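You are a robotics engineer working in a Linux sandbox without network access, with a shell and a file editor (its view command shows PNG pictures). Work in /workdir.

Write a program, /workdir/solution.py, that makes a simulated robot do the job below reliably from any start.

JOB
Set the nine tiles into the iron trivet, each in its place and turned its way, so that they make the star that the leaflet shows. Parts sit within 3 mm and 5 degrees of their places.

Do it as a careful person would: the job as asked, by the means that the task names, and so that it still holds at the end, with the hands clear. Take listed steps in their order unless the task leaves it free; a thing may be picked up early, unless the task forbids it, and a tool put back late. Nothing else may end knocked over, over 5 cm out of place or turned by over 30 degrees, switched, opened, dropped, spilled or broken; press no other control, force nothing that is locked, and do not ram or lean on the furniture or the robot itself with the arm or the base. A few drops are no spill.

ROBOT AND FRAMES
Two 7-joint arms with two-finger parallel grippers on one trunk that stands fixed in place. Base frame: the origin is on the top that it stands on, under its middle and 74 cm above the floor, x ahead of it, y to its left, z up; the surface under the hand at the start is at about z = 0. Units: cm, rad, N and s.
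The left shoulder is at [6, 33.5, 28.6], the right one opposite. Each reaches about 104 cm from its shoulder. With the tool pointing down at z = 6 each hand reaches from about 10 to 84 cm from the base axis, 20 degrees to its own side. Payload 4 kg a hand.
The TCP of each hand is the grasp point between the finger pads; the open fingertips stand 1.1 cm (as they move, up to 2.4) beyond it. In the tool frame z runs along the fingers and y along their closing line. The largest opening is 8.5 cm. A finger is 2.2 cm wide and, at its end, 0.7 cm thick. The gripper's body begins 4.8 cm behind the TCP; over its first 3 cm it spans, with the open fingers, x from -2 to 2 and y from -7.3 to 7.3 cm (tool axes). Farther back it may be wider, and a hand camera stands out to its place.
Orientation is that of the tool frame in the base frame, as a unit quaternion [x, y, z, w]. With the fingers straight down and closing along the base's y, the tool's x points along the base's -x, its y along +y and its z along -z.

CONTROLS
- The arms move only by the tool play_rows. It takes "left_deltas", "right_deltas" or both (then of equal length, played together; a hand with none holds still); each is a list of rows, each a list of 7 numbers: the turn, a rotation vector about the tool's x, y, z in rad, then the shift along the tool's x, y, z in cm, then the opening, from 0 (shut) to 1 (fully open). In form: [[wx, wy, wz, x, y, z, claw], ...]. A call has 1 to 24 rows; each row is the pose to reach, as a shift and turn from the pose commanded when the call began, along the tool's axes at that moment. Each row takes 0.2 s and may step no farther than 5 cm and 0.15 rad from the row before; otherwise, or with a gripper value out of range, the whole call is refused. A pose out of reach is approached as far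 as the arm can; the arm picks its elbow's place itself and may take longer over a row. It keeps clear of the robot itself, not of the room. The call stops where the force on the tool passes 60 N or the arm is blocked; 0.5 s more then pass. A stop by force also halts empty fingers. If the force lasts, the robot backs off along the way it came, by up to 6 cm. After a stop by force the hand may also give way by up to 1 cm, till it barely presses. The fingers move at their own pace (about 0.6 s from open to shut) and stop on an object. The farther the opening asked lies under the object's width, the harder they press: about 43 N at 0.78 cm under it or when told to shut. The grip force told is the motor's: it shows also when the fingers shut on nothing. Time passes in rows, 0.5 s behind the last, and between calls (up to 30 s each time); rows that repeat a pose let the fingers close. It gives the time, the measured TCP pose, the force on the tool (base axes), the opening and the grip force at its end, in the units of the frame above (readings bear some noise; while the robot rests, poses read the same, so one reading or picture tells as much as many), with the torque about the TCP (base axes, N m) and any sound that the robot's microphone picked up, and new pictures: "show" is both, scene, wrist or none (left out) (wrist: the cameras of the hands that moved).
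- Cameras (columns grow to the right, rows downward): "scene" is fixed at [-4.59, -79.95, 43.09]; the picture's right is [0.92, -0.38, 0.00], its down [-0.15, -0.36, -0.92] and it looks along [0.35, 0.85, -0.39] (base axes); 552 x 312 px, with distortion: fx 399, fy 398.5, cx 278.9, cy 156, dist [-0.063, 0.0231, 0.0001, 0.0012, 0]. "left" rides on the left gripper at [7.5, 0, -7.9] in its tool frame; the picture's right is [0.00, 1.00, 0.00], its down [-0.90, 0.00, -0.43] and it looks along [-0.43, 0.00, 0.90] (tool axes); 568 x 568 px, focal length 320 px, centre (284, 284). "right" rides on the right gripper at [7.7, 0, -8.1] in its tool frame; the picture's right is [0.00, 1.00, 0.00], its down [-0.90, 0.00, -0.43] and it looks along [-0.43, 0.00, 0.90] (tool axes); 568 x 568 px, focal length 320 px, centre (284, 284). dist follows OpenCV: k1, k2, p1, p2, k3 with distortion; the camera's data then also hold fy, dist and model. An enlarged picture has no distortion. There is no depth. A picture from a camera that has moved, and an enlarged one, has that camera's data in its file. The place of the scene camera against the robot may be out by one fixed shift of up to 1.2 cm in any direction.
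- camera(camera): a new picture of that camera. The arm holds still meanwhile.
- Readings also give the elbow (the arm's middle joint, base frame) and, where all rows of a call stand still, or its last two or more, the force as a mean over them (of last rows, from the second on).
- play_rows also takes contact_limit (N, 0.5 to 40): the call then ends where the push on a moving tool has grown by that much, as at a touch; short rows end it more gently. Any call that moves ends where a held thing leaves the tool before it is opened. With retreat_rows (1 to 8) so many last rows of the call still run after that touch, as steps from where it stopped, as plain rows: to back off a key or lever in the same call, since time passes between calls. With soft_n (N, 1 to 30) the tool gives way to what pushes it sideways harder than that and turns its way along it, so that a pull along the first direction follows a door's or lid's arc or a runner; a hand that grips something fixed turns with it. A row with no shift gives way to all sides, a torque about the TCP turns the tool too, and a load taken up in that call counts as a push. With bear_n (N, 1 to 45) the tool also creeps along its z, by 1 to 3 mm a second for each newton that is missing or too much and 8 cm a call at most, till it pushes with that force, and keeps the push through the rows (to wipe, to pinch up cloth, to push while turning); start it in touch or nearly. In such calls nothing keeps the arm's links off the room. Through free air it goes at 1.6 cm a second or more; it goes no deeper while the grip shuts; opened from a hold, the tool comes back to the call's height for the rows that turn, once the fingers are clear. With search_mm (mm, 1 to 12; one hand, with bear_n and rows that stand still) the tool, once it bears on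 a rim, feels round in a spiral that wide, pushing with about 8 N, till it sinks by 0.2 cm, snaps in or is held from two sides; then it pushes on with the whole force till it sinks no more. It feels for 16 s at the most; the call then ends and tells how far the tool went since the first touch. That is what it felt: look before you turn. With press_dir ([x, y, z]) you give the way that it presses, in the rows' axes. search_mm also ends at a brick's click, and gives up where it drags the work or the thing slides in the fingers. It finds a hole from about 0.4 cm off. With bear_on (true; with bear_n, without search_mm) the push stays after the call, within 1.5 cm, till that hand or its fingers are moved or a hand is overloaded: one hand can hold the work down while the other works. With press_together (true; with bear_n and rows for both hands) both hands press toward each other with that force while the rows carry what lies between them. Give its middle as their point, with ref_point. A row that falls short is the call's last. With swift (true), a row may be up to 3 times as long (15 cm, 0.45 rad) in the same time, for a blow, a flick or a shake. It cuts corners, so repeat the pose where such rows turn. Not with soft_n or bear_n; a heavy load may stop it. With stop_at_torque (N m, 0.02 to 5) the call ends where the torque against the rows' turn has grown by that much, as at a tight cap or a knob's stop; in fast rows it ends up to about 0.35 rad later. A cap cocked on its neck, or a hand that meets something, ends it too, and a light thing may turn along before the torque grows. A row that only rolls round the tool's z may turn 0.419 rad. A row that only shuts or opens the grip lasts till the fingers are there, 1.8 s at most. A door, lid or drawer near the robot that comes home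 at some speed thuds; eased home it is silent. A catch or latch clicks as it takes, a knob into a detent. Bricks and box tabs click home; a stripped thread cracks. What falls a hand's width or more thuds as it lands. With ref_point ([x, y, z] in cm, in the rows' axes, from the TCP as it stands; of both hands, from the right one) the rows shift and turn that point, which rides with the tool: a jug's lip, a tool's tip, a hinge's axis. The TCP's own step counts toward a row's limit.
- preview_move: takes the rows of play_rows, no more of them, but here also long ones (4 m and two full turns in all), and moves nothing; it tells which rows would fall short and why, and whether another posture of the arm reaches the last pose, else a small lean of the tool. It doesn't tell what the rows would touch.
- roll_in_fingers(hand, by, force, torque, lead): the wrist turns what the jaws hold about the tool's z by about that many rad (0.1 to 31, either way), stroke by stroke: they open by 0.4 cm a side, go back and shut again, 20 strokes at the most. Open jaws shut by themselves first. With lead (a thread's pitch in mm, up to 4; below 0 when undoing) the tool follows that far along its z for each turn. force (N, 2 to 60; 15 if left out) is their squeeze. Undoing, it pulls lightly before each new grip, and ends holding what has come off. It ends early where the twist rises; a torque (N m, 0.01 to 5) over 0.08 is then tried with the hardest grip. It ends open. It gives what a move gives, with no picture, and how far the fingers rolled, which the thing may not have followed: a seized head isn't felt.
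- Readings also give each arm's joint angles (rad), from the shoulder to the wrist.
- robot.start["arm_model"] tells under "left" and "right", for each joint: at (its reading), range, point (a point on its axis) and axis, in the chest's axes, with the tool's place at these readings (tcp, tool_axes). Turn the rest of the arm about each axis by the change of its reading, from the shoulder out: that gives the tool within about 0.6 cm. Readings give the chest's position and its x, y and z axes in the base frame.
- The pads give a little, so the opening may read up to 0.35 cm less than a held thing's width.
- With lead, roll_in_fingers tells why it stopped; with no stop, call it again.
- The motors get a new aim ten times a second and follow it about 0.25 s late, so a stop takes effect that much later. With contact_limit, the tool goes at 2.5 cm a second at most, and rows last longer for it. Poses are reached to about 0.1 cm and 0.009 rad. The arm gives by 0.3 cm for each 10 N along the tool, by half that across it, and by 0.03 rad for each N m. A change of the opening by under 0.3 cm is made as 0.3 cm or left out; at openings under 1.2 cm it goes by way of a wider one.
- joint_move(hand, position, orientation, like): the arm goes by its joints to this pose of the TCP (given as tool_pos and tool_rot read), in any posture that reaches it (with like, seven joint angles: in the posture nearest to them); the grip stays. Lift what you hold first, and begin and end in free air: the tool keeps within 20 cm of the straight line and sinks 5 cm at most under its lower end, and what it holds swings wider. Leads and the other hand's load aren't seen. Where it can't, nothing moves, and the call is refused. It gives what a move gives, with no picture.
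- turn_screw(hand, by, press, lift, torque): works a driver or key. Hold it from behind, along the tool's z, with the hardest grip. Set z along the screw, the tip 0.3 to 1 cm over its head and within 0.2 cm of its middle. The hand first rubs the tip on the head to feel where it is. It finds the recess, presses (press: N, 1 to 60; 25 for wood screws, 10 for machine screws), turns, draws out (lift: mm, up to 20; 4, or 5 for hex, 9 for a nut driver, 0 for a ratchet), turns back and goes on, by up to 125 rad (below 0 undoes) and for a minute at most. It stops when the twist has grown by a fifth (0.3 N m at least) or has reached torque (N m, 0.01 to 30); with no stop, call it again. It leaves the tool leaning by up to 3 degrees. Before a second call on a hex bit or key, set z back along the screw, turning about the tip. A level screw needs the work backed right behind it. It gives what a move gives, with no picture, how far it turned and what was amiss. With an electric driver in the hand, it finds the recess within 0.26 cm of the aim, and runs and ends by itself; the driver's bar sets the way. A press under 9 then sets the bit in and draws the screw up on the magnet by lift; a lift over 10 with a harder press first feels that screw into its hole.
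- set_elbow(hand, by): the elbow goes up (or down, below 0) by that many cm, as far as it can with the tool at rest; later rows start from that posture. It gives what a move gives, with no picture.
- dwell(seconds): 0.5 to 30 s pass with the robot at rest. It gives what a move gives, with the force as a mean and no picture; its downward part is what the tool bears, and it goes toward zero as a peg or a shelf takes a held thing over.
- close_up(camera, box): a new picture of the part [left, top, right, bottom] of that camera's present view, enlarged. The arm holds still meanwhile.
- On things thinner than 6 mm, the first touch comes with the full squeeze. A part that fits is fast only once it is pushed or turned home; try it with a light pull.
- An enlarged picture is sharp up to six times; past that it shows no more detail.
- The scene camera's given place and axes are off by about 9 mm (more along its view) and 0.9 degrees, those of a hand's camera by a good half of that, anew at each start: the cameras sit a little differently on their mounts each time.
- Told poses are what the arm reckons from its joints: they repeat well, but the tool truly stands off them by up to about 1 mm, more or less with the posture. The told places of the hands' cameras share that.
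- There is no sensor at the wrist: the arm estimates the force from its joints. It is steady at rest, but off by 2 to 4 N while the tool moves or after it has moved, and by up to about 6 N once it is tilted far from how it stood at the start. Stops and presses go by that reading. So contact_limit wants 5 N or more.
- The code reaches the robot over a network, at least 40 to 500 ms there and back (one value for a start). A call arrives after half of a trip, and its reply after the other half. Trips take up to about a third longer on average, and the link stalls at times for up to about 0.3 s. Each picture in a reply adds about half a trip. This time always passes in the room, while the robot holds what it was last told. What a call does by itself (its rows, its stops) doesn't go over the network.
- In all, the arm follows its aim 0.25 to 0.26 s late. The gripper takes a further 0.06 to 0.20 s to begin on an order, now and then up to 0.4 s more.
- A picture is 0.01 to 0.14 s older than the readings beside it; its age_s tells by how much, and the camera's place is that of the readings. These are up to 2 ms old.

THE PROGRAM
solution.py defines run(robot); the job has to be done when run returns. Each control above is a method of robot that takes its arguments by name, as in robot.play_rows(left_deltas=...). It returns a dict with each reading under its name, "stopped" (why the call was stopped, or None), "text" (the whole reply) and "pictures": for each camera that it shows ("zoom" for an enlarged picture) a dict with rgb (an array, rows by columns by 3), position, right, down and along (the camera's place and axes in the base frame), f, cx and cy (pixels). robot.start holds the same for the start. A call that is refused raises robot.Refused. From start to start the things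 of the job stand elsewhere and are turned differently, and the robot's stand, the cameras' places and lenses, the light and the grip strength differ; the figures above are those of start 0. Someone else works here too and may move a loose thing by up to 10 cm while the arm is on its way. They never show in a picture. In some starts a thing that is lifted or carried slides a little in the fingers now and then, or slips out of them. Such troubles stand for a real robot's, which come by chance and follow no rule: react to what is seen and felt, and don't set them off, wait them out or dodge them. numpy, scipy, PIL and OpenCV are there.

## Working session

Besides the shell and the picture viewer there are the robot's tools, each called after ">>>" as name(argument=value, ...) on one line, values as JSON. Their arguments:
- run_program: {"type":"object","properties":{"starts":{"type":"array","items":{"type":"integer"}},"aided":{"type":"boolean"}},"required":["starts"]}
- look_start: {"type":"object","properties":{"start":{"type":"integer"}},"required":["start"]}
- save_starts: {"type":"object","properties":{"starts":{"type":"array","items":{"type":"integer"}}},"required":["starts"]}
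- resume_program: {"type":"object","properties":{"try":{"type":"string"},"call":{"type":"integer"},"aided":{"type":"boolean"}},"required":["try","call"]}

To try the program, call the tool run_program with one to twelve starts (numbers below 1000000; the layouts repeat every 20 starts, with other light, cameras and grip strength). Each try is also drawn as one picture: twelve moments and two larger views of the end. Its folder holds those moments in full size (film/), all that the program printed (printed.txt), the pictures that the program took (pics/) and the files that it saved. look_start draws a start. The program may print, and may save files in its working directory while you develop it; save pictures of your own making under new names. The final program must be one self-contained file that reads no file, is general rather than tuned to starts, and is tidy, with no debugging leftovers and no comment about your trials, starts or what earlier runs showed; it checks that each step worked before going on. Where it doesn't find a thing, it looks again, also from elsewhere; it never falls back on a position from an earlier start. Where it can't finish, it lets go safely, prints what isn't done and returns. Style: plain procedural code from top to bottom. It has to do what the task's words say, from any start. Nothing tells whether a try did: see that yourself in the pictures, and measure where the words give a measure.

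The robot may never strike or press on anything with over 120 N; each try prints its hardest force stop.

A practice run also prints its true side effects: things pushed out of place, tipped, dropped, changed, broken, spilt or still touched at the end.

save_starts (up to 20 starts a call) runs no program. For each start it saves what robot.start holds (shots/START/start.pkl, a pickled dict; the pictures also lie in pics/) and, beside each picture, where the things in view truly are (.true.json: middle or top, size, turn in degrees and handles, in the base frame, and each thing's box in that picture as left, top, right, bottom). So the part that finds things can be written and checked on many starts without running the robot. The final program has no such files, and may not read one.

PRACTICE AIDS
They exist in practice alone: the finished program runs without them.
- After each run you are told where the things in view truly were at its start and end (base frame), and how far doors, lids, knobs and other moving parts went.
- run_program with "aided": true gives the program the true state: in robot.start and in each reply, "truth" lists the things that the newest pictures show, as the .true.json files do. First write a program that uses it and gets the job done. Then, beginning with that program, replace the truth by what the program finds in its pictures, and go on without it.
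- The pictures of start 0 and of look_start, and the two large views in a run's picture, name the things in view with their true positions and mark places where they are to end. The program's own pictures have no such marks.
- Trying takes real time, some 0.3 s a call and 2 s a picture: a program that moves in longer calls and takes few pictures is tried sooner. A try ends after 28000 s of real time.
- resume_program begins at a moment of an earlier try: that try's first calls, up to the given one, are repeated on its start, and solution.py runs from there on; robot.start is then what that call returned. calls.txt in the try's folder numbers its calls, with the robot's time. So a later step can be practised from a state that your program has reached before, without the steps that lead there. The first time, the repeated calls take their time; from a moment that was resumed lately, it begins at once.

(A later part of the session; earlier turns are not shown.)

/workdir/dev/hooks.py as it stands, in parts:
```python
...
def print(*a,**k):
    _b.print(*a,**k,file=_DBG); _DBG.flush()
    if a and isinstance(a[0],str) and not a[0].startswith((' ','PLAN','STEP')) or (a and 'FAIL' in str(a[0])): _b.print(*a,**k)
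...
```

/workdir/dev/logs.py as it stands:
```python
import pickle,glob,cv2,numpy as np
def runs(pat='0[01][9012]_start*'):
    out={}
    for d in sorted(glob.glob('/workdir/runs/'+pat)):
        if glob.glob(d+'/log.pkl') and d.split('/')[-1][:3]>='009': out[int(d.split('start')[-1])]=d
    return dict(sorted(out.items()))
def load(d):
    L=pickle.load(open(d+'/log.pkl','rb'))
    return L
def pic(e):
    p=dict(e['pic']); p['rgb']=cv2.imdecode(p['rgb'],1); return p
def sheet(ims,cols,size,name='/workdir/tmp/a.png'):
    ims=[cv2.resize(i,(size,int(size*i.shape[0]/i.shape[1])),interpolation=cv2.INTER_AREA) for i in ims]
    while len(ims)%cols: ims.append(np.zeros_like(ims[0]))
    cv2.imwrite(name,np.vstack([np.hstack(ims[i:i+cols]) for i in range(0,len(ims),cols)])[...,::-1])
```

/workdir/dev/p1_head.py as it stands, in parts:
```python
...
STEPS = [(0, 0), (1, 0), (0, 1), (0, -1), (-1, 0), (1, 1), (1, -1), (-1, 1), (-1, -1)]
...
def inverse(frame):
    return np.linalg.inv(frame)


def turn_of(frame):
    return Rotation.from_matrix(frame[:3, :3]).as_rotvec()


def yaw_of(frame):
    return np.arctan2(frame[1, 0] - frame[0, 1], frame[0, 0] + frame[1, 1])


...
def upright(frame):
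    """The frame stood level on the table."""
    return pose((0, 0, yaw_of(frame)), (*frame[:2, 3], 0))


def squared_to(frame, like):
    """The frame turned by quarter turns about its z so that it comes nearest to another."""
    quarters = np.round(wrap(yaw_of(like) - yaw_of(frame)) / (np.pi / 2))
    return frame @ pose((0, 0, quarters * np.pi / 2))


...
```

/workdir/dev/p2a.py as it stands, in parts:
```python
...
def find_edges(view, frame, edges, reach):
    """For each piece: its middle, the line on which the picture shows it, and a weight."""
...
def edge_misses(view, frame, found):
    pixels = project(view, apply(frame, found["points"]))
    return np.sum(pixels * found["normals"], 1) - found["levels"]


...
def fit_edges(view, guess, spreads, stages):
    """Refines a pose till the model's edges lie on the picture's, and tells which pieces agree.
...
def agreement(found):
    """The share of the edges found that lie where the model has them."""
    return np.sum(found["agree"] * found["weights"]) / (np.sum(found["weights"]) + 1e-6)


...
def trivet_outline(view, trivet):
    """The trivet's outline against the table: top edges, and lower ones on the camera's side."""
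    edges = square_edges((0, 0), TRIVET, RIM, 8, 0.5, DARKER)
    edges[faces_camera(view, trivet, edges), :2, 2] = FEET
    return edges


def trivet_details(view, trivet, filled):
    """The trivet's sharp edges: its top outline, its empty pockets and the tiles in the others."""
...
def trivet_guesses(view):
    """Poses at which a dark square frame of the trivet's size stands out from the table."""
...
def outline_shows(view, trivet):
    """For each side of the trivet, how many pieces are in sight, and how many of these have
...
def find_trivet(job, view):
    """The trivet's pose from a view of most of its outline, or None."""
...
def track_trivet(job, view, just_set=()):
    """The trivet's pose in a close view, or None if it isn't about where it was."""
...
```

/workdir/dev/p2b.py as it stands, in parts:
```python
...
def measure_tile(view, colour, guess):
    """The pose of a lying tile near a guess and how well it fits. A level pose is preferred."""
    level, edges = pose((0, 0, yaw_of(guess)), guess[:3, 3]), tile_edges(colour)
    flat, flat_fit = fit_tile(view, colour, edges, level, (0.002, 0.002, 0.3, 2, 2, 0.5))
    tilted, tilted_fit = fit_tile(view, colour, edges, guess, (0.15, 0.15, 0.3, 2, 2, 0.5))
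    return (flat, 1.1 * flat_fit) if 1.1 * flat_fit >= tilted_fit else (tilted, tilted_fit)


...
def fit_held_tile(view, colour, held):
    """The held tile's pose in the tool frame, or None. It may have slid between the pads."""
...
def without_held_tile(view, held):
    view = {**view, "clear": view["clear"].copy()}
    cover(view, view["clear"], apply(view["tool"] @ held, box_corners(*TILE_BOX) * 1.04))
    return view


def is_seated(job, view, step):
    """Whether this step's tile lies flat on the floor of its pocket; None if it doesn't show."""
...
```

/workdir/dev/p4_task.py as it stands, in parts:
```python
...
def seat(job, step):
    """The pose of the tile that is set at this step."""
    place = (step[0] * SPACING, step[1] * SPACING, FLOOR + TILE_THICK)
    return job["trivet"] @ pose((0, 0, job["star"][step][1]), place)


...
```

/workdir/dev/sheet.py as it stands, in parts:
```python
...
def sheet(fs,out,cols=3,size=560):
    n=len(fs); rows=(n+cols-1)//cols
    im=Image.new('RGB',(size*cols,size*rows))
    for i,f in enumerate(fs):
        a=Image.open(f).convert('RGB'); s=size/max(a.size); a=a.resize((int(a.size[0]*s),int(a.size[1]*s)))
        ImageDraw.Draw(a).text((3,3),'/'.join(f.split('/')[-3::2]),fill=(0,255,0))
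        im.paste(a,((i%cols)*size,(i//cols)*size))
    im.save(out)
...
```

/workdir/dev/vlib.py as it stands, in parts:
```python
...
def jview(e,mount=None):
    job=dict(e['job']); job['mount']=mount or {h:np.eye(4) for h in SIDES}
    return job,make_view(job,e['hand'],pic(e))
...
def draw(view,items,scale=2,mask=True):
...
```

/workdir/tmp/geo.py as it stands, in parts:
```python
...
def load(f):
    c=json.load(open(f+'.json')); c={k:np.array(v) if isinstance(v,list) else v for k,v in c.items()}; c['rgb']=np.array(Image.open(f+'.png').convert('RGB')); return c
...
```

>>> run_program(starts=[29,31,34,36,37,38,39,55])

```text
start 29: the program ran to its end; ended at 339 s after 170 calls; force stops 0; side effects: none; picture: runs/017_start29/film.png
truly, at the start (base frame, cm): iron trivet middle [26.5, 0.0, 0.9], turned -90.0 degrees; centre tile middle [29.0, -20.4, 1.6], turned -87.0 degrees; star point tile middle [22.9, 30.6, 1.6], turned 26.0 degrees; corner tile middle [22.9, 17.4, 1.6], turned -57.0 degrees; star point tile middle [34.9, 16.1, 1.6], turned -48.0 degrees; corner tile middle [25.6, -33.4, 1.6], turned 171.0 degrees; star point tile middle [41.6, -29.3, 1.6], turned -180.0 degrees; corner tile middle [33.1, 32.3, 1.6], turned 108.0 degrees; star point tile middle [35.5, -26.9, 1.6], turned 0.0 degrees; corner tile middle [37.8, -20.4, 1.6], turned 178.0 degrees; star trivet leaflet middle [53.8, 1.0, 13.3], turned -90.0 degrees; right tile board middle [29.0, -25.0, 0.4], turned -90.0 degrees; left tile board middle [27.0, 25.0, 0.4], turned -90.0 degrees
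truly, at the end (base frame, cm): iron trivet middle [26.5, 0.0, 0.9], turned -90.0 degrees; centre tile middle [26.5, 0.0, 1.9], turned -90.0 degrees; star point tile middle [19.9, 0.0, 1.9], turned 89.0 degrees; corner tile middle [33.1, -6.6, 1.9], turned 90.0 degrees; star point tile middle [26.5, -6.7, 1.9], turned -180.0 degrees; corner tile middle [19.9, -6.6, 1.9], turned 0.0 degrees; star point tile middle [33.1, 0.0, 1.9], turned -90.0 degrees; corner tile middle [19.9, 6.6, 1.9], turned -90.0 degrees; star point tile middle [26.5, 6.6, 1.9], turned 0.0 degrees; corner tile middle [33.1, 6.6, 1.9], turned -180.0 degrees
  is_seatedFAIL view 35 None
All nine tiles sit in the trivet.
cpu 9 views 37

start 31: the program ran to its end; ended at 312 s after 180 calls; force stops 0; side effects: none; picture: runs/017_start31/film.png
truly, at the start (base frame, cm): iron trivet middle [26.5, 0.0, 0.9], turned -90.0 degrees; centre tile middle [29.0, -20.4, 1.6], turned -87.0 degrees; star point tile middle [21.9, 30.4, 1.6], turned 2.0 degrees; corner tile middle [23.9, 18.0, 1.6], turned 60.0 degrees; star point tile middle [37.2, 22.9, 1.4], turned -168.0 degrees; corner tile middle [24.0, -41.6, 0.8], turned -24.0 degrees; star point tile middle [20.2, -20.4, 1.6], turned -88.0 degrees; corner tile middle [34.1, 35.6, 1.4], turned -101.0 degrees; star point tile middle [37.8, -31.2, 1.6], turned -167.0 degrees; corner tile middle [39.4, -18.5, 1.6], turned 161.0 degrees; star trivet leaflet middle [54.4, -0.3, 13.3], turned -89.0 degrees; right tile board middle [29.0, -25.0, 0.4], turned -90.0 degrees; left tile board middle [26.7, 25.6, 0.4], turned -92.0 degrees
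truly, at the end (base frame, cm): iron trivet middle [26.5, 0.0, 0.9], turned -90.0 degrees; centre tile middle [26.5, 0.0, 1.9], turned -90.0 degrees; star point tile middle [19.8, 0.1, 1.9], turned 90.0 degrees; corner tile middle [33.1, -6.6, 1.9], turned 91.0 degrees; star point tile middle [26.5, -6.6, 1.9], turned -180.0 degrees; corner tile middle [19.9, -6.6, 1.9], turned 0.0 degrees; star point tile middle [26.5, 6.6, 1.9], turned 0.0 degrees; corner tile middle [33.1, 6.6, 1.9], turned 180.0 degrees; star point tile middle [33.1, 0.0, 1.9], turned -90.0 degrees; corner tile middle [20.0, 6.7, 1.9], turned -90.0 degrees
  PLAYFAIL travel left  [23.5  -6.4   7.21] err [ -3.   -13.     1.56] F [0.9, 0.3, -1.6] w 3.84 q [1.012, 0.623, -0.199, 1.873, 0.187, 0.665, -0.583] t 112.5 stopped in row 9 (left hand): the held thing left the tool; the commanded pose is now the measured one 
  TRAVELFAIL left approach [23.5  -6.4   7.21  0.    0.    2.4 ] [26.5   6.6   5.65  0.    0.   -3.14] [ 1.01  0.62 -0.2   1.87  0.19  0.67 -0.58]
A red tile slipped out of the fingers and is looked for.
  PLAYFAIL put_in right guarded [20.56 -6.6   4.58] err [-0.07 -0.01  0.53] F [2.0, 0.1, 0.4] w 4.81 q [1.079, 0.567, 0.243, 2.217, -0.538, 0.579, -0.38] t 267.4 stopped in row 4 (right hand): the force on the tool changed by as much as was asked; the commanded pose now lies on the row's line, as far along as t 
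  is_seatedFAIL view 40 None
  is_seatedFAIL view 41 None
All nine tiles sit in the trivet.
cpu 9 views 43

start 34: the program ran to its end; ended at 280 s after 164 calls; force stops 0; side effects: none; picture: runs/017_start34/film.png
truly, at the start (base frame, cm): iron trivet middle [26.5, 0.0, 0.9], turned -90.0 degrees; centre tile middle [29.0, -20.4, 1.6], turned -87.0 degrees; star point tile middle [22.0, 29.6, 1.6], turned 4.0 degrees; corner tile middle [21.7, 17.7, 1.6], turned 157.0 degrees; star point tile middle [29.8, 35.6, 1.3], turned 9.0 degrees; corner tile middle [25.2, -33.2, 1.6], turned -138.0 degrees; star point tile middle [20.2, -20.4, 1.6], turned -88.0 degrees; corner tile middle [29.1, 28.7, 1.6], turned 90.0 degrees; star point tile middle [41.7, -32.8, 1.6], turned -147.0 degrees; corner tile middle [37.8, -20.4, 1.6], turned 178.0 degrees; star trivet leaflet middle [53.9, 0.5, 13.3], turned -89.0 degrees; left tile board middle [27.0, 25.0, 0.4], turned -90.0 degrees; right tile board middle [29.0, -25.0, 0.4], turned -90.0 degrees
truly, at the end (base frame, cm): iron trivet middle [26.5, 0.0, 0.9], turned -90.0 degrees; centre tile middle [26.5, 0.0, 1.9], turned -90.0 degrees; star point tile middle [19.9, 0.0, 1.9], turned 90.0 degrees; corner tile middle [33.1, 6.6, 1.9], turned -180.0 degrees; star point tile middle [26.5, 6.6, 1.9], turned 0.0 degrees; corner tile middle [19.9, 6.6, 1.9], turned -90.0 degrees; star point tile middle [26.5, -6.7, 1.9], turned -180.0 degrees; corner tile middle [19.8, -6.7, 1.9], turned 0.0 degrees; star point tile middle [33.1, 0.0, 1.9], turned -90.0 degrees; corner tile middle [33.1, -6.6, 1.9], turned 90.0 degrees
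  is_seatedFAIL view 33 False
  is_seatedFAIL view 34 None
  is_seatedFAIL view 35 None
All nine tiles sit in the trivet.
cpu 8 views 37

start 36: the program ran to its end; ended at 372 s after 180 calls; force stops 0; side effects: none; picture: runs/017_start36/film.png
truly, at the start (base frame, cm): iron trivet middle [26.5, 0.0, 0.9], turned -90.0 degrees; centre tile middle [34.8, -21.9, 1.6], turned 150.0 degrees; star point tile middle [22.0, 29.6, 1.6], turned 4.0 degrees; corner tile middle [22.0, 20.4, 1.6], turned -93.0 degrees; star point tile middle [29.9, 17.0, 1.6], turned -16.0 degrees; corner tile middle [20.8, -42.1, 0.8], turned 58.0 degrees; star point tile middle [20.2, -20.4, 1.6], turned -88.0 degrees; corner tile middle [33.5, 26.5, 1.6], turned 28.0 degrees; star point tile middle [33.6, -29.6, 1.6], turned -177.0 degrees; corner tile middle [40.0, -31.3, 1.6], turned -179.0 degrees; star trivet leaflet middle [54.0, 1.8, 13.3], turned -88.0 degrees; right tile board middle [29.0, -25.0, 0.4], turned -90.0 degrees; left tile board middle [27.0, 25.0, 0.4], turned -90.0 degrees
truly, at the end (base frame, cm): iron trivet middle [26.5, 0.0, 0.9], turned -90.0 degrees; centre tile middle [26.4, 0.0, 1.9], turned -180.0 degrees; star point tile middle [19.9, 0.0, 1.9], turned 90.0 degrees; corner tile middle [33.1, -6.5, 1.9], turned 90.0 degrees; star point tile middle [26.6, 6.5, 1.9], turned 0.0 degrees; corner tile middle [19.9, -6.6, 1.9], turned 1.0 degrees; star point tile middle [26.5, -6.6, 1.9], turned 180.0 degrees; corner tile middle [19.9, 6.6, 1.9], turned -90.0 degrees; star point tile middle [33.1, 0.0, 1.9], turned -90.0 degrees; corner tile middle [33.1, 6.6, 1.9], turned 180.0 degrees
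  track_trivetFAIL view 31 None
  PLAYFAIL lower_to_touch left guarded [ 21.16 -41.69   3.08] err [ 0.02 -0.08  0.88] F [-0.2, -0.5, -0.6] w 4.79 q [1.138, 1.302, -0.576, 0.614, 0.363, 1.089, 0.742] t 284.4 stopped in row 7 (left hand): the force on the tool changed by as much as was asked; the commanded pose now lies on the row's line, as far along as th 
  is_seatedFAIL view 37 False
  is_seatedFAIL view 38 None
All nine tiles sit in the trivet.
cpu 9 views 40

start 37: the program ran to its end; ended at 284 s after 164 calls; force stops 0; side effects: none; picture: runs/017_start37/film.png
truly, at the start (base frame, cm): iron trivet middle [31.5, 5.0, 0.9], turned -90.0 degrees; centre tile middle [34.0, -15.4, 1.6], turned -87.0 degrees; star point tile middle [28.1, 33.8, 1.6], turned 4.0 degrees; corner tile middle [28.2, 22.1, 1.6], turned -153.0 degrees; star point tile middle [37.1, 20.3, 1.6], turned -113.0 degrees; corner tile middle [28.7, -28.5, 1.6], turned -180.0 degrees; star point tile middle [45.2, -28.9, 1.6], turned 92.0 degrees; corner tile middle [40.9, 34.2, 1.6], turned -5.0 degrees; star point tile middle [38.6, -24.6, 1.6], turned -177.0 degrees; corner tile middle [42.0, -17.8, 1.6], turned -79.0 degrees; right tile board middle [34.0, -20.0, 0.4], turned -90.0 degrees; left tile board middle [33.1, 29.2, 0.4], turned -90.0 degrees; star trivet leaflet middle [59.0, 5.0, 13.3], turned -90.0 degrees
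truly, at the end (base frame, cm): iron trivet middle [31.5, 5.0, 0.9], turned -90.0 degrees; centre tile middle [31.4, 5.0, 1.9], turned -90.0 degrees; star point tile middle [24.9, 5.0, 1.9], turned 90.0 degrees; corner tile middle [38.1, 11.6, 1.9], turned -180.0 degrees; star point tile middle [31.5, -1.6, 1.9], turned 180.0 degrees; corner tile middle [24.9, -1.6, 1.9], turned 0.0 degrees; star point tile middle [31.5, 11.7, 1.9], turned 0.0 degrees; corner tile middle [38.1, -1.6, 1.9], turned 90.0 degrees; star point tile middle [38.2, 5.0, 1.9], turned -90.0 degrees; corner tile middle [24.9, 11.6, 1.9], turned -90.0 degrees; left tile board middle [33.1, 29.2, 0.4], turned -90.0 degrees
  is_seatedFAIL view 34 None
All nine tiles sit in the trivet.
cpu 8 views 36

start 38: the program ran to its end; ended at 306 s after 189 calls; force stops 0; side effects: none; picture: runs/017_start38/film.png
truly, at the start (base frame, cm): iron trivet middle [26.5, 0.0, 0.9], turned -90.0 degrees; centre tile middle [29.0, -20.4, 1.6], turned -87.0 degrees; star point tile middle [22.0, 29.6, 1.6], turned 4.0 degrees; corner tile middle [24.7, 15.6, 1.6], turned -74.0 degrees; star point tile middle [23.6, 22.7, 1.6], turned -84.0 degrees; corner tile middle [22.5, -35.8, 1.3], turned -145.0 degrees; star point tile middle [40.3, -29.0, 1.6], turned 179.0 degrees; corner tile middle [29.5, 31.5, 1.6], turned -18.0 degrees; star point tile middle [32.1, -27.8, 1.6], turned -158.0 degrees; corner tile middle [37.8, -20.4, 1.6], turned 178.0 degrees; star trivet leaflet middle [50.4, 9.0, 13.3], turned -96.0 degrees; left tile board middle [27.0, 25.0, 0.4], turned -90.0 degrees; right tile board middle [29.0, -25.0, 0.4], turned -90.0 degrees
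truly, at the end (base frame, cm): iron trivet middle [26.5, 0.0, 0.9], turned -90.0 degrees; centre tile middle [26.5, -0.1, 1.9], turned -90.0 degrees; star point tile middle [19.9, 0.0, 1.9], turned 90.0 degrees; corner tile middle [33.1, -6.6, 1.9], turned 90.0 degrees; star point tile middle [26.6, 6.6, 1.9], turned 0.0 degrees; corner tile middle [19.9, -6.6, 1.9], turned 0.0 degrees; star point tile middle [26.5, -6.7, 1.9], turned -180.0 degrees; corner tile middle [20.0, 6.5, 1.9], turned -90.0 degrees; star point tile middle [33.1, 0.0, 1.9], turned -90.0 degrees; corner tile middle [33.1, 6.6, 1.9], turned -180.0 degrees
  find_trivetFAIL view 5 None
  PLAYFAIL travel right  [ 33.33 -20.44   7.26] err [  7.02 -26.79   1.61] F [3.1, -2.2, 0.0] w 3.81 q [0.346, 0.429, -0.106, 2.295, 0.113, 0.422, 0.178] t 113.2 stopped in row 8 (right hand): the held thing left the tool; the commanded pose is now the measured one 
  TRAVELFAIL right approach [ 33.33 -20.44   7.26  -0.     0.    -2.42] [26.31  6.35  5.65  0.    0.    0.01] [ 0.35  0.43 -0.11  2.29  0.11  0.42  0.18]
A red tile slipped out of the fingers and is looked for.
  close_inFAIL view 36 False
  PLAYFAIL pick_up right  [ 22.71 -36.73   6.83] err [-0.06  0.02  0.01] F [3.4, -4.3, -0.8] w 3.81 q [-0.387, 0.518, 0.305, 2.416, -0.524, 0.724, 0.241] t 254.9 stopped in row 4 (right hand): the held thing left the tool; the commanded pose is now the measured one 
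A blue tile slipped out of the fingers and is looked for.
  is_seatedFAIL view 42 False
  is_seatedFAIL view 43 None
  is_seatedFAIL view 44 False
All nine tiles sit in the trivet.
cpu 10 views 46

start 39: the program ran to its end; ended at 282 s after 153 calls; force stops 0; side effects: none; picture: runs/017_start39/film.png
truly, at the start (base frame, cm): iron trivet middle [26.5, 0.0, 0.9], turned -90.0 degrees; centre tile middle [29.0, -20.4, 1.6], turned -87.0 degrees; star point tile middle [20.3, 29.6, 1.6], turned 7.0 degrees; corner tile middle [23.6, 22.6, 1.6], turned 73.0 degrees; star point tile middle [28.1, 15.4, 1.4], turned 94.0 degrees; corner tile middle [25.7, -35.4, 1.4], turned -109.0 degrees; star point tile middle [41.4, -33.9, 1.6], turned -22.0 degrees; corner tile middle [34.3, 33.7, 1.6], turned 64.0 degrees; star point tile middle [33.6, -29.6, 1.6], turned -177.0 degrees; corner tile middle [37.8, -20.4, 1.6], turned 178.0 degrees; star trivet leaflet middle [51.8, 12.3, 13.3], turned -85.0 degrees; right tile board middle [29.0, -25.0, 0.4], turned -90.0 degrees; left tile board middle [25.5, 25.3, 0.4], turned -87.0 degrees
truly, at the end (base frame, cm): iron trivet middle [26.5, 0.0, 0.9], turned -90.0 degrees; centre tile middle [26.5, 0.0, 1.9], turned -90.0 degrees; star point tile middle [19.8, 0.0, 1.9], turned 90.0 degrees; corner tile middle [19.9, -6.6, 1.9], turned 0.0 degrees; star point tile middle [26.5, -6.7, 1.9], turned 180.0 degrees; corner tile middle [19.9, 6.6, 1.9], turned -90.0 degrees; star point tile middle [26.5, 6.6, 1.9], turned 0.0 degrees; corner tile middle [33.0, -6.7, 1.9], turned 90.0 degrees; star point tile middle [33.1, -0.1, 1.9], turned -90.0 degrees; corner tile middle [33.1, 6.6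, 1.9], turned -180.0 degrees
  is_seatedFAIL view 33 None
All nine tiles sit in the trivet.
cpu 8 views 35

start 55: the program ran to its end; ended at 298 s after 176 calls; force stops 0; side effects: none; picture: runs/017_start55/film.png
truly, at the start (base frame, cm): iron trivet middle [28.6, 0.9, 0.9], turned -89.0 degrees; centre tile middle [29.0, -20.4, 1.6], turned -87.0 degrees; star point tile middle [21.9, 29.9, 1.6], turned 2.0 degrees; corner tile middle [21.6, 20.7, 1.6], turned -95.0 degrees; star point tile middle [29.0, 20.2, 1.6], turned 106.0 degrees; corner tile middle [22.8, -38.6, 0.8], turned -142.0 degrees; star point tile middle [20.2, -20.4, 1.6], turned -88.0 degrees; corner tile middle [31.7, 32.9, 1.6], turned 95.0 degrees; star point tile middle [38.4, -32.8, 1.6], turned -44.0 degrees; corner tile middle [37.3, -17.0, 1.6], turned -36.0 degrees; star trivet leaflet middle [54.0, 0.0, 13.3], turned -90.0 degrees; right tile board middle [29.0, -25.0, 0.4], turned -90.0 degrees; left tile board middle [26.8, 25.2, 0.4], turned -92.0 degrees
truly, at the end (base frame, cm): iron trivet middle [28.6, 0.9, 0.9], turned -89.0 degrees; centre tile middle [28.6, 0.9, 1.9], turned -89.0 degrees; star point tile middle [22.1, 0.8, 1.9], turned 91.0 degrees; corner tile middle [22.0, 7.3, 1.9], turned -89.0 degrees; star point tile middle [28.5, 7.4, 1.9], turned 1.0 degrees; corner tile middle [22.2, -5.8, 1.9], turned 1.0 degrees; star point tile middle [28.7, -5.8, 1.9], turned -179.0 degrees; corner tile middle [35.4, -5.6, 1.9], turned 91.0 degrees; star point tile middle [35.2, 1.0, 1.9], turned -89.0 degrees; corner tile middle [35.1, 7.6, 1.9], turned -179.0 degrees
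  close_inFAIL view 13 False
  PLAYFAIL travel left  [ 23.52 -14.54   7.17] err [-5.29 -8.85  1.52] F [-2.9, -2.0, 0.8] w 3.8 q [1.295, 0.728, 0.127, 1.616, -0.117, 0.801, 1.04] t 123.5 stopped in row 7 (left hand): the held thing left the tool; the commanded pose is now the measured one 
  TRAVELFAIL left approach [ 23.52 -14.54   7.17  -0.    -0.     0.98] [28.81 -5.69  5.65  0.    0.    0.02] [ 1.29  0.73  0.13  1.62 -0.12  0.8   1.04]
A red tile slipped out of the fingers and is looked for.
  close_inFAIL view 34 False
  is_seatedFAIL view 38 None
All nine tiles sit in the trivet.
cpu 9 views 40
```

```bash
cd /workdir/runs; grep -A22 "PLAN (-1, -1)" 017_start31/dbg.txt | cut -c1-200 | head -30; echo; grep -B8 -A12 "track_trivetFAIL" 017_start36/dbg.txt | cut -c1-200; echo;  grep -B6 -A8 "find_trivetFAIL" 017_start38/dbg.txt | cut -c1-200; grep -B3 -A22 "close_inFAIL" 017_start38/dbg.txt | cut -c1-200; cd ../dev; python - <<'EOF'
from vlib import *
ims=[]
L=load('/workdir/runs/017_start36'); e=L[31]; job,v=jview(e,e['job']['mount']); plan=e['plan']; col=plan['tile']['colour']
m=fit_held_tile(v,col,plan['held']); v2=without_held_tile(v,m); details=trivet_details(v2,job['trivet'],job['done'])
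tr,found=fit_edges(v2, job["trivet"], (0.004, 0.004, 0.012, 0.15, 0.15, 0.1),[(details, reach) for reach in (9, 6, 4, 3)])
found=find_edges(v2,tr,details,6); ag=(abs(edge_misses(v2,tr,found))<3.5)&(found['weights']>.2); s=found['seen']
print((tr-job['trivet'])[:3,3],ag.sum(),s.sum(),edge_misses(v2,tr,found)[s],found['weights'][s])
ims.append(draw(v2,[(tr,details[s],ag[s])],2))
L=load('/workdir/runs/017_start38'); e=L[5]; job,v=jview(e,e['job']['mount']); ims.append(draw(v,[(job['trivet'],trivet_outline(v,job['trivet']),None)],2))
sheet(ims,2,900)
EOF
```

```text
PLAN (-1, -1) blue [ 24.34 -41.35   2.04] tilt 0 right q 0 lean -0.2 6.6 cost 6.4 cpu 0.1
  view 36 right ['close_in', 'w'] t 254.4 [ 24.63 -41.46   6.81   0.09   0.19   2.72] tiles 1 done 8
  close_in view 36 (array([ 24.03, -41.67,   1.51]), np.float64(0.0))
  play pick_up right guarded [ 24.36 -41.84   2.9 ] err [-0.05  0.   -0.04] F [0.5, 0.8, 1.9] w 6.63 q [-0.168, 0.571, 0.38, 2.461, -0.51, 0.391, 0.586] t 257.6  
  pick_up view 36 
  view 37 right ['line_up', 'put_in'] t 264.3 [20.43 -6.45  5.69 -0.    0.2  -3.14] tiles 0 done 8
  fit_held_tile view 37 (array([-0.17, -0.  ,  0.12]), array([ 0.25,  0.48, -0.25]))
  track_trivet view 37 (array([-0.02, -0.12,  0.05]), np.float64(0.1))
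  PLAYFAIL put_in right guarded [20.56 -6.6   4.58] err [-0.07 -0.01  0.53] F [2.0, 0.1, 0.4] w 4.81 q [1.079, 0.567, 0.243, 2.217, -0.538, 0.579, -0.38] t 267.4 stopped in row 4 (right hand): the for
  view 38 right ['line_up', 'put_in'] t 269.3 [20.68 -6.6   5.92 -0.    0.21  3.14] tiles 0 done 8
  fit_held_tile view 38 (array([-0.02,  0.  ,  0.  ]), array([ 0.12,  1.33, -0.19]))
  track_trivet view 38 (array([-0.01,  0.  ,  0.04]), np.float64(0.0))
  play put_in right guarded [20.42 -6.57  4.07] err [-0.04  0.02 -0.  ] F [0.2, 0.8, 0.9] w 4.81 q [1.063, 0.59, 0.23, 2.204, -0.545, 0.592, -0.375] t 272.2  
  view 39 right ['carry', 'set_tiles'] t 274.9 [20.55 -6.59  8.02 -0.01  0.23  3.14] tiles 0 done 8
  track_trivet view 39 (array([0.03, 0.  , 0.04]), np.float64(-0.0))
  is_seated view 39 (-1, -1)
  view 40 left ['look_at', 'find_trivet_again'] t 285.1 [25.96  1.53 16.88  0.    0.    1.97] tiles 0 done 9
  find_trivet view 40 (array([26.62, -0.01, -0.03]), np.float64(0.0))
  is_seated view 40 (0, 0)
  is_seated view 40 (1, 0)
  is_seated view 40 (0, 1)
  is_seatedFAIL view 40 None
  elbow right [ 0.05  0.36  0.96  1.49 -0.29  1.45  0.32] -> [-0.06  0.32  0.78  1.48 -0.22  1.44  0.24] dt 1.4 moved [0.08 0.  ] None

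  is_seated view 29 (-1, 1)
PLAN (-1, -1) blue [ 21.16 -41.91   2.  ] tilt 0 left q 0 lean 0.3 6.6 cost 9.4 cpu 0.0
  view 30 left ['close_in', 'w'] t 266.6 [ 21.55 -41.39   6.94  -0.26   0.16   1.01] tiles 1 done 8
  close_in view 30 (array([ 20.81, -42.13,   1.57]), np.float64(0.0))
  play pick_up left guarded [ 21.19 -41.65   3.04] err [ 0.04 -0.04 -0.01] F [-0.4, -1.8, 0.3] w 6.61 q [1.133, 1.306, -0.597, 0.614, 0.386, 1.091, 0.742] t 270.2  
  pick_up view 30 
  view 31 left ['line_up', 'put_in'] t 277.2 [20.35 -6.61  5.97  0.    0.3  -0.  ] tiles 0 done 8
  fit_held_tile view 31 (array([-0.02,  0.08,  0.03]), array([0.44, 0.16, 0.04]))
  track_trivetFAIL view 31 None
  PLAYFAIL lower_to_touch left guarded [ 21.16 -41.69   3.08] err [ 0.02 -0.08  0.88] F [-0.2, -0.5, -0.6] w 4.79 q [1.138, 1.302, -0.576, 0.614, 0.363, 1.089, 0.742] t 284.4 stopped in row 7 (left ha
  view 32 left ['carry', 'set_tiles'] t 287.2 [ 21.14 -41.64   7.04  -0.26   0.16   1.01] tiles 0 done 8
  view 33 right ['look_at', 'find_trivet_again'] t 301.5 [25.88 -1.38 16.96  0.    0.   -1.97] tiles 1 done 8
  find_trivet view 33 (array([26.51,  0.  , -0.04]), np.float64(0.2))
PLAN (-1, -1) blue [ 20.78 -42.14   1.6 ] tilt 0 left q 0 lean -0.3 6.6 cost 10.7 cpu 0.0
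  view 34 left ['close_in', 'w'] t 315.6 [ 21.06 -41.62   6.4   -0.25   0.16  -2.14] tiles 1 done 8
  close_in view 34 (array([ 20.87, -42.19,   1.49]), np.float64(0.0))
  play pick_up left guarded [ 21.16 -41.61   2.94] err [-0.04  0.05 -0.03] F [0.7, -0.5, -1.4] w 6.61 q [1.244, 1.251, -0.126, 0.627, -0.124, 1.072, -2.231] t 319.1  
  pick_up view 34 
  view 35 left ['line_up', 'put_in'] t 326.1 [20.55 -6.64  6.    0.    0.3  -3.14] tiles 0 done 8
  fit_held_tile view 35 (array([0.02, 0.08, 0.06]), array([ 0.86, -0.53,  0.51]))
  track_trivet view 35 (array([ 0.09, -0.08,  0.01]), np.float64(-0.5))

  find_trivet view 3 (array([26.87,  0.64,  0.3 ]), np.float64(0.0))
  fit_mount view 3 (array([0.16, 0.64, 0.59]), array([ 0.08, -0.06,  0.58]), array([26.45, -0.05]), np.float64(-0.6))
  find_trivet view 3 (array([26.81, -1.06, -0.32]), np.float64(-0.2))
  view 4 right ['look_at', 'calibrate'] t 37.0 [26.1  -2.56 17.01 -0.   -0.   -1.96] tiles 0 done 0
  find_trivet view 4 (array([25.69, -0.  , -0.39]), np.float64(-0.4))
  view 5 right ['look_at', 'calibrate'] t 41.9 [27.24 -0.   16.98  0.    0.    0.  ] tiles 0 done 0
  find_trivetFAIL view 5 None
  elbow right [ 0.52  0.45 -0.65  1.88  0.34  0.92  1.81] -> [ 0.64  0.41 -0.48  1.88  0.23  0.9   1.91] dt 1.6 moved [0.01 0.  ] None
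  elbow left [-0.1   0.3   0.71  1.48 -0.19  1.43  0.21] -> [-0.42  0.27  0.26  1.47 -0.07  1.41  0.08] dt 1.8 moved [0.09 0.  ] None
  view 6 left ['look_at', 'find_trivet_again'] t 58.1 [24.91  1.41 17.1  -0.   -0.01  1.96] tiles 0 done 0
  find_trivet view 6 (array([26.46, -0.04, -0.04]), np.float64(-0.5))
  elbow left [ 0.64  0.36 -0.51  1.96  0.23  0.87 -0.09] -> [ 0.83  0.33 -0.26  1.97  0.12  0.86  0.03] dt 1.8 moved [0.05 0.  ] None
  view 7 right ['look_at', 'calibrate'] t 69.1 [25.75 -1.47 16.87 -0.    0.   -1.96] tiles 0 done 0
  find_trivet view 7 (array([25.66, -0.06, -0.39]), np.float64(-0.4))
  fit_mount view 7 (array([ 0.56, -0.12, -0.48]), array([-0.18,  0.65, -0.49]), array([26.5 , -0.14]), np.float64(0.4))
  elbow right [-0.06  0.31  0.78  1.49 -0.22  1.43  0.25] -> [-0.28  0.27  0.45  1.49 -0.12  1.41  0.15] dt 1.7 moved [0.03 0.  ] None
PLAN (-1, -1) blue [ 22.66 -36.13   2.23] tilt 10 right q 0 lean -0.2 6.6 cost 6.9 cpu 0.0
  view 36 right ['close_in', 'w'] t 246.8 [ 23.01 -36.6    6.97   0.33   0.12   2.19] tiles 1 done 8
  close_inFAIL view 36 False
  elbow left [-0.09  0.31  0.73  1.48 -0.21  1.43  0.23] -> [-0.38  0.28  0.32  1.47 -0.09  1.41  0.11] dt 1.9 moved [0.03 0.  ] None
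PLAN (-1, -1) blue [ 22.39 -36.02   2.07] tilt 9 right q 0 lean -0.3 6.6 cost 6.9 cpu 0.1
  view 37 right ['close_in', 'w'] t 249.6 [ 22.81 -36.67   6.81   0.41   0.19   2.21] tiles 1 done 8
  close_in view 37 (array([ 22.39, -36.01,   2.05]), np.float64(9.5))
  play pick_up right guarded [ 22.86 -36.73   3.42] err [ 0.09  0.02 -0.  ] F [0.7, -2.9, 0.7] w 6.61 q [-0.445, 0.634, 0.236, 2.433, -0.632, 0.599, 0.347] t 252.0  
  PLAYFAIL pick_up right  [ 22.71 -36.73   6.83] err [-0.06  0.02  0.01] F [3.4, -4.3, -0.8] w 3.81 q [-0.387, 0.518, 0.305, 2.416, -0.524, 0.724, 0.241] t 254.9 stopped in row 4 (right hand): the hel
  pick_up view 37 
A blue tile slipped out of the fingers and is looked for.
  view 38 right ['carry', 'set_tiles'] t 257.1 [ 22.69 -36.64  10.78   0.41   0.19   2.21] tiles 0 done 8
PLAN (-1, -1) blue [ 22.37 -36.69   2.03] tilt 7 right q 0 lean -0.3 6.6 cost 6.9 cpu 0.1
  view 39 right ['close_in', 'w'] t 259.0 [ 22.75 -37.34   6.78   0.36   0.2    2.25] tiles 2 done 8
  close_in view 39 (array([ 22.34, -36.7 ,   1.98]), np.float64(8.3))
  play pick_up right guarded [ 22.73 -37.42   3.4 ] err [-0.02 -0.02  0.03] F [1.1, -3.4, 0.1] w 6.61 q [-0.431, 0.623, 0.237, 2.426, -0.583, 0.586, 0.333] t 261.5  
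  pick_up view 39 
  view 40 right ['line_up', 'put_in'] t 269.7 [19.82 -6.02  5.9  -0.3   0.   -1.58] tiles 1 done 8
  fit_held_tile view 40 (array([0.01, 0.11, 0.05]), array([-0.04, -0.65, -0.5 ]))
  track_trivet view 40 (array([ 0.08,  0.14, -0.08]), np.float64(1.1))
  play put_in right guarded [19.94 -6.05  4.21] err [0.07 0.04 0.13] F [2.8, -1.4, 5.6] w 4.79 q [1.133, 0.644, -0.089, 2.063, 0.236, 0.724, 0.162] t 272.1  
  view 41 right ['carry', 'set_tiles'] t 274.8 [19.88 -6.12  8.06 -0.29 -0.   -1.57] tiles 1 done 8
  track_trivet view 41 (array([-0.  , -0.02, -0.08]), np.float64(0.2))
  is_seated view 41 (-1, -1)
  view 42 right ['look_at', 'find_trivet_again'] t 277.6 [26.01 -1.54 16.93 -0.    0.   -1.97] tiles 1 done 9
[0.03 0.04 0.04] 6 8 [ 0.03  0.11  0.11  0.27 -0.16  0.05  4.58  3.91] [1. 1. 1. 1. 1. 1. 0. 0.]
```

View /workdir/tmp/a.png

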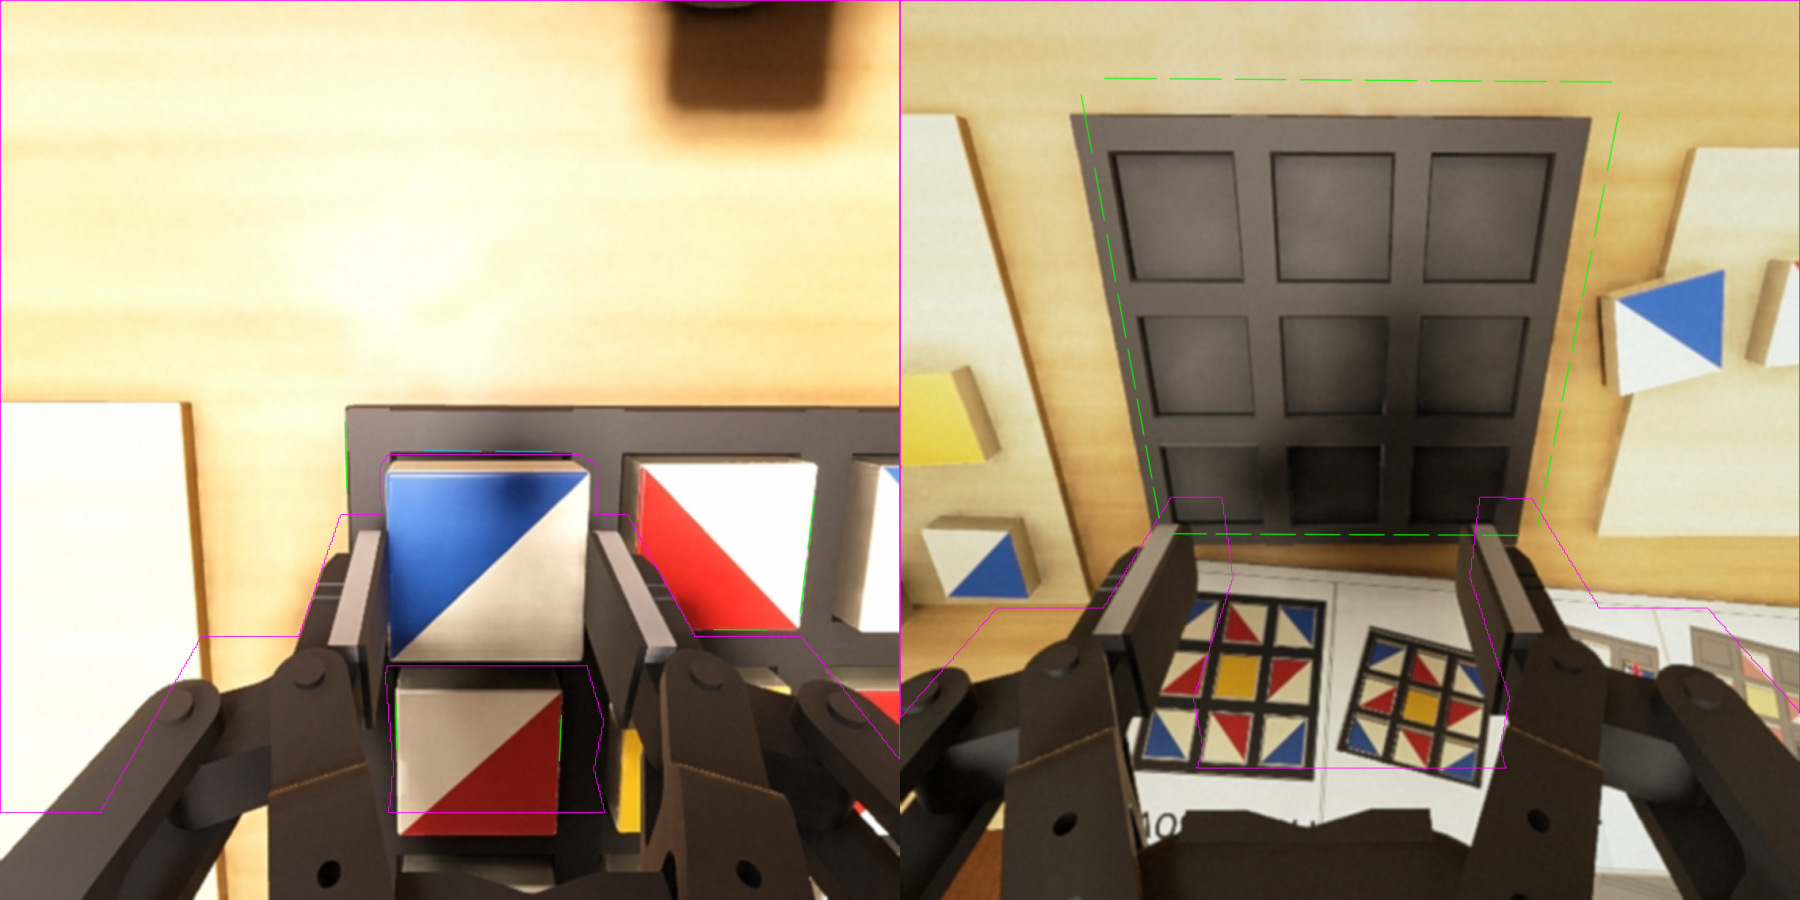

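```bash
cd /workdir/dev; python - <<'EOF'
from vlib import *
L=load('/workdir/runs/017_start38'); e=L[5]; job,view=jview(e,e['job']['mount']); ims=[]
for guess in trivet_guesses(view):
    guess=squared_to(guess,job['trivet'])
    outline, details = trivet_outline(view, guess), trivet_details(view, guess, job["done"])
    stages = [(outline, 30), (outline, 16), (outline, 8), (details, 4), (details, 3)]
    trivet, found = fit_edges(view, guess, (0.02, 0.02, 0.1, 1.5, 1.5, 1.0), stages)
    print(guess[:3,3],np.degrees(yaw_of(guess)),trivet[:3,3],np.degrees(turn_of(trivet)),outline_shows(view,trivet),agreement(found))
    ims.append(draw(view,[(trivet,details,found['agree'])],2))
sheet(ims[:2],2,900)
for s,i in ((34,33),(36,37),(38,42),(38,44)):
    L=load(f'/workdir/runs/017_start{s}'); e=L[i]; job,view=jview(e,e['job']['mount']); t=find_trivet(job,view) if 'find_trivet_again' in e['tag'] else track_trivet(job,view); print(s,i,e['tag'][:2],t is not None and t[:3,3])
    if t is not None: job['trivet']=upright(t)
    for step in STEPS:
        r=is_seated(job,view,step)
        if r is False:
            g=seat(job,step); f,q=measure_tile(view,job['star'][step][0],g); off=inverse(g)@f; print('   ',step,q,off[:3,3],np.degrees(turn_of(off)))
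EOF
```

```text
[26.9  -0.82  0.  ] 0.0 [26.83 -1.18  0.49] [ 3.79 -6.14 -1.12] (array([7, 8, 8, 5]), array([7, 8, 3, 3])) 0.5521255366768885
[26.9  -0.82  0.  ] 5.0 [26.83 -1.16  0.46] [ 3.65 -6.   -1.08] (array([7, 8, 8, 5]), array([7, 8, 4, 3])) 0.5521558959897824
[26.5  -0.82  0.  ] -4.999999999999996 [26.83 -1.17  0.48] [ 3.75 -6.08 -1.11] (array([7, 8, 8, 5]), array([7, 8, 4, 3])) 0.5519632632248598
34 33 ['look_at', 'find_trivet_again'] [26.55 -0.02 -0.04]
    (0, 0) 1.02982049322041 [-0.01  0.1   0.37] [-0.    0.    0.18]
36 37 ['look_at', 'find_trivet_again'] [26.5  -0.02 -0.01]
    (0, 0) 0.9940549202407731 [-0.06  0.12  0.41] [0.   0.   0.08]
38 42 ['look_at', 'find_trivet_again'] [26.55 -0.16 -0.04]
    (0, 0) 1.0281699635048642 [-0.    0.07  0.4 ] [ 0.    0.   -0.24]
38 44 ['look_at', 'check_seat'] [26.42 -0.07  0.03]
```

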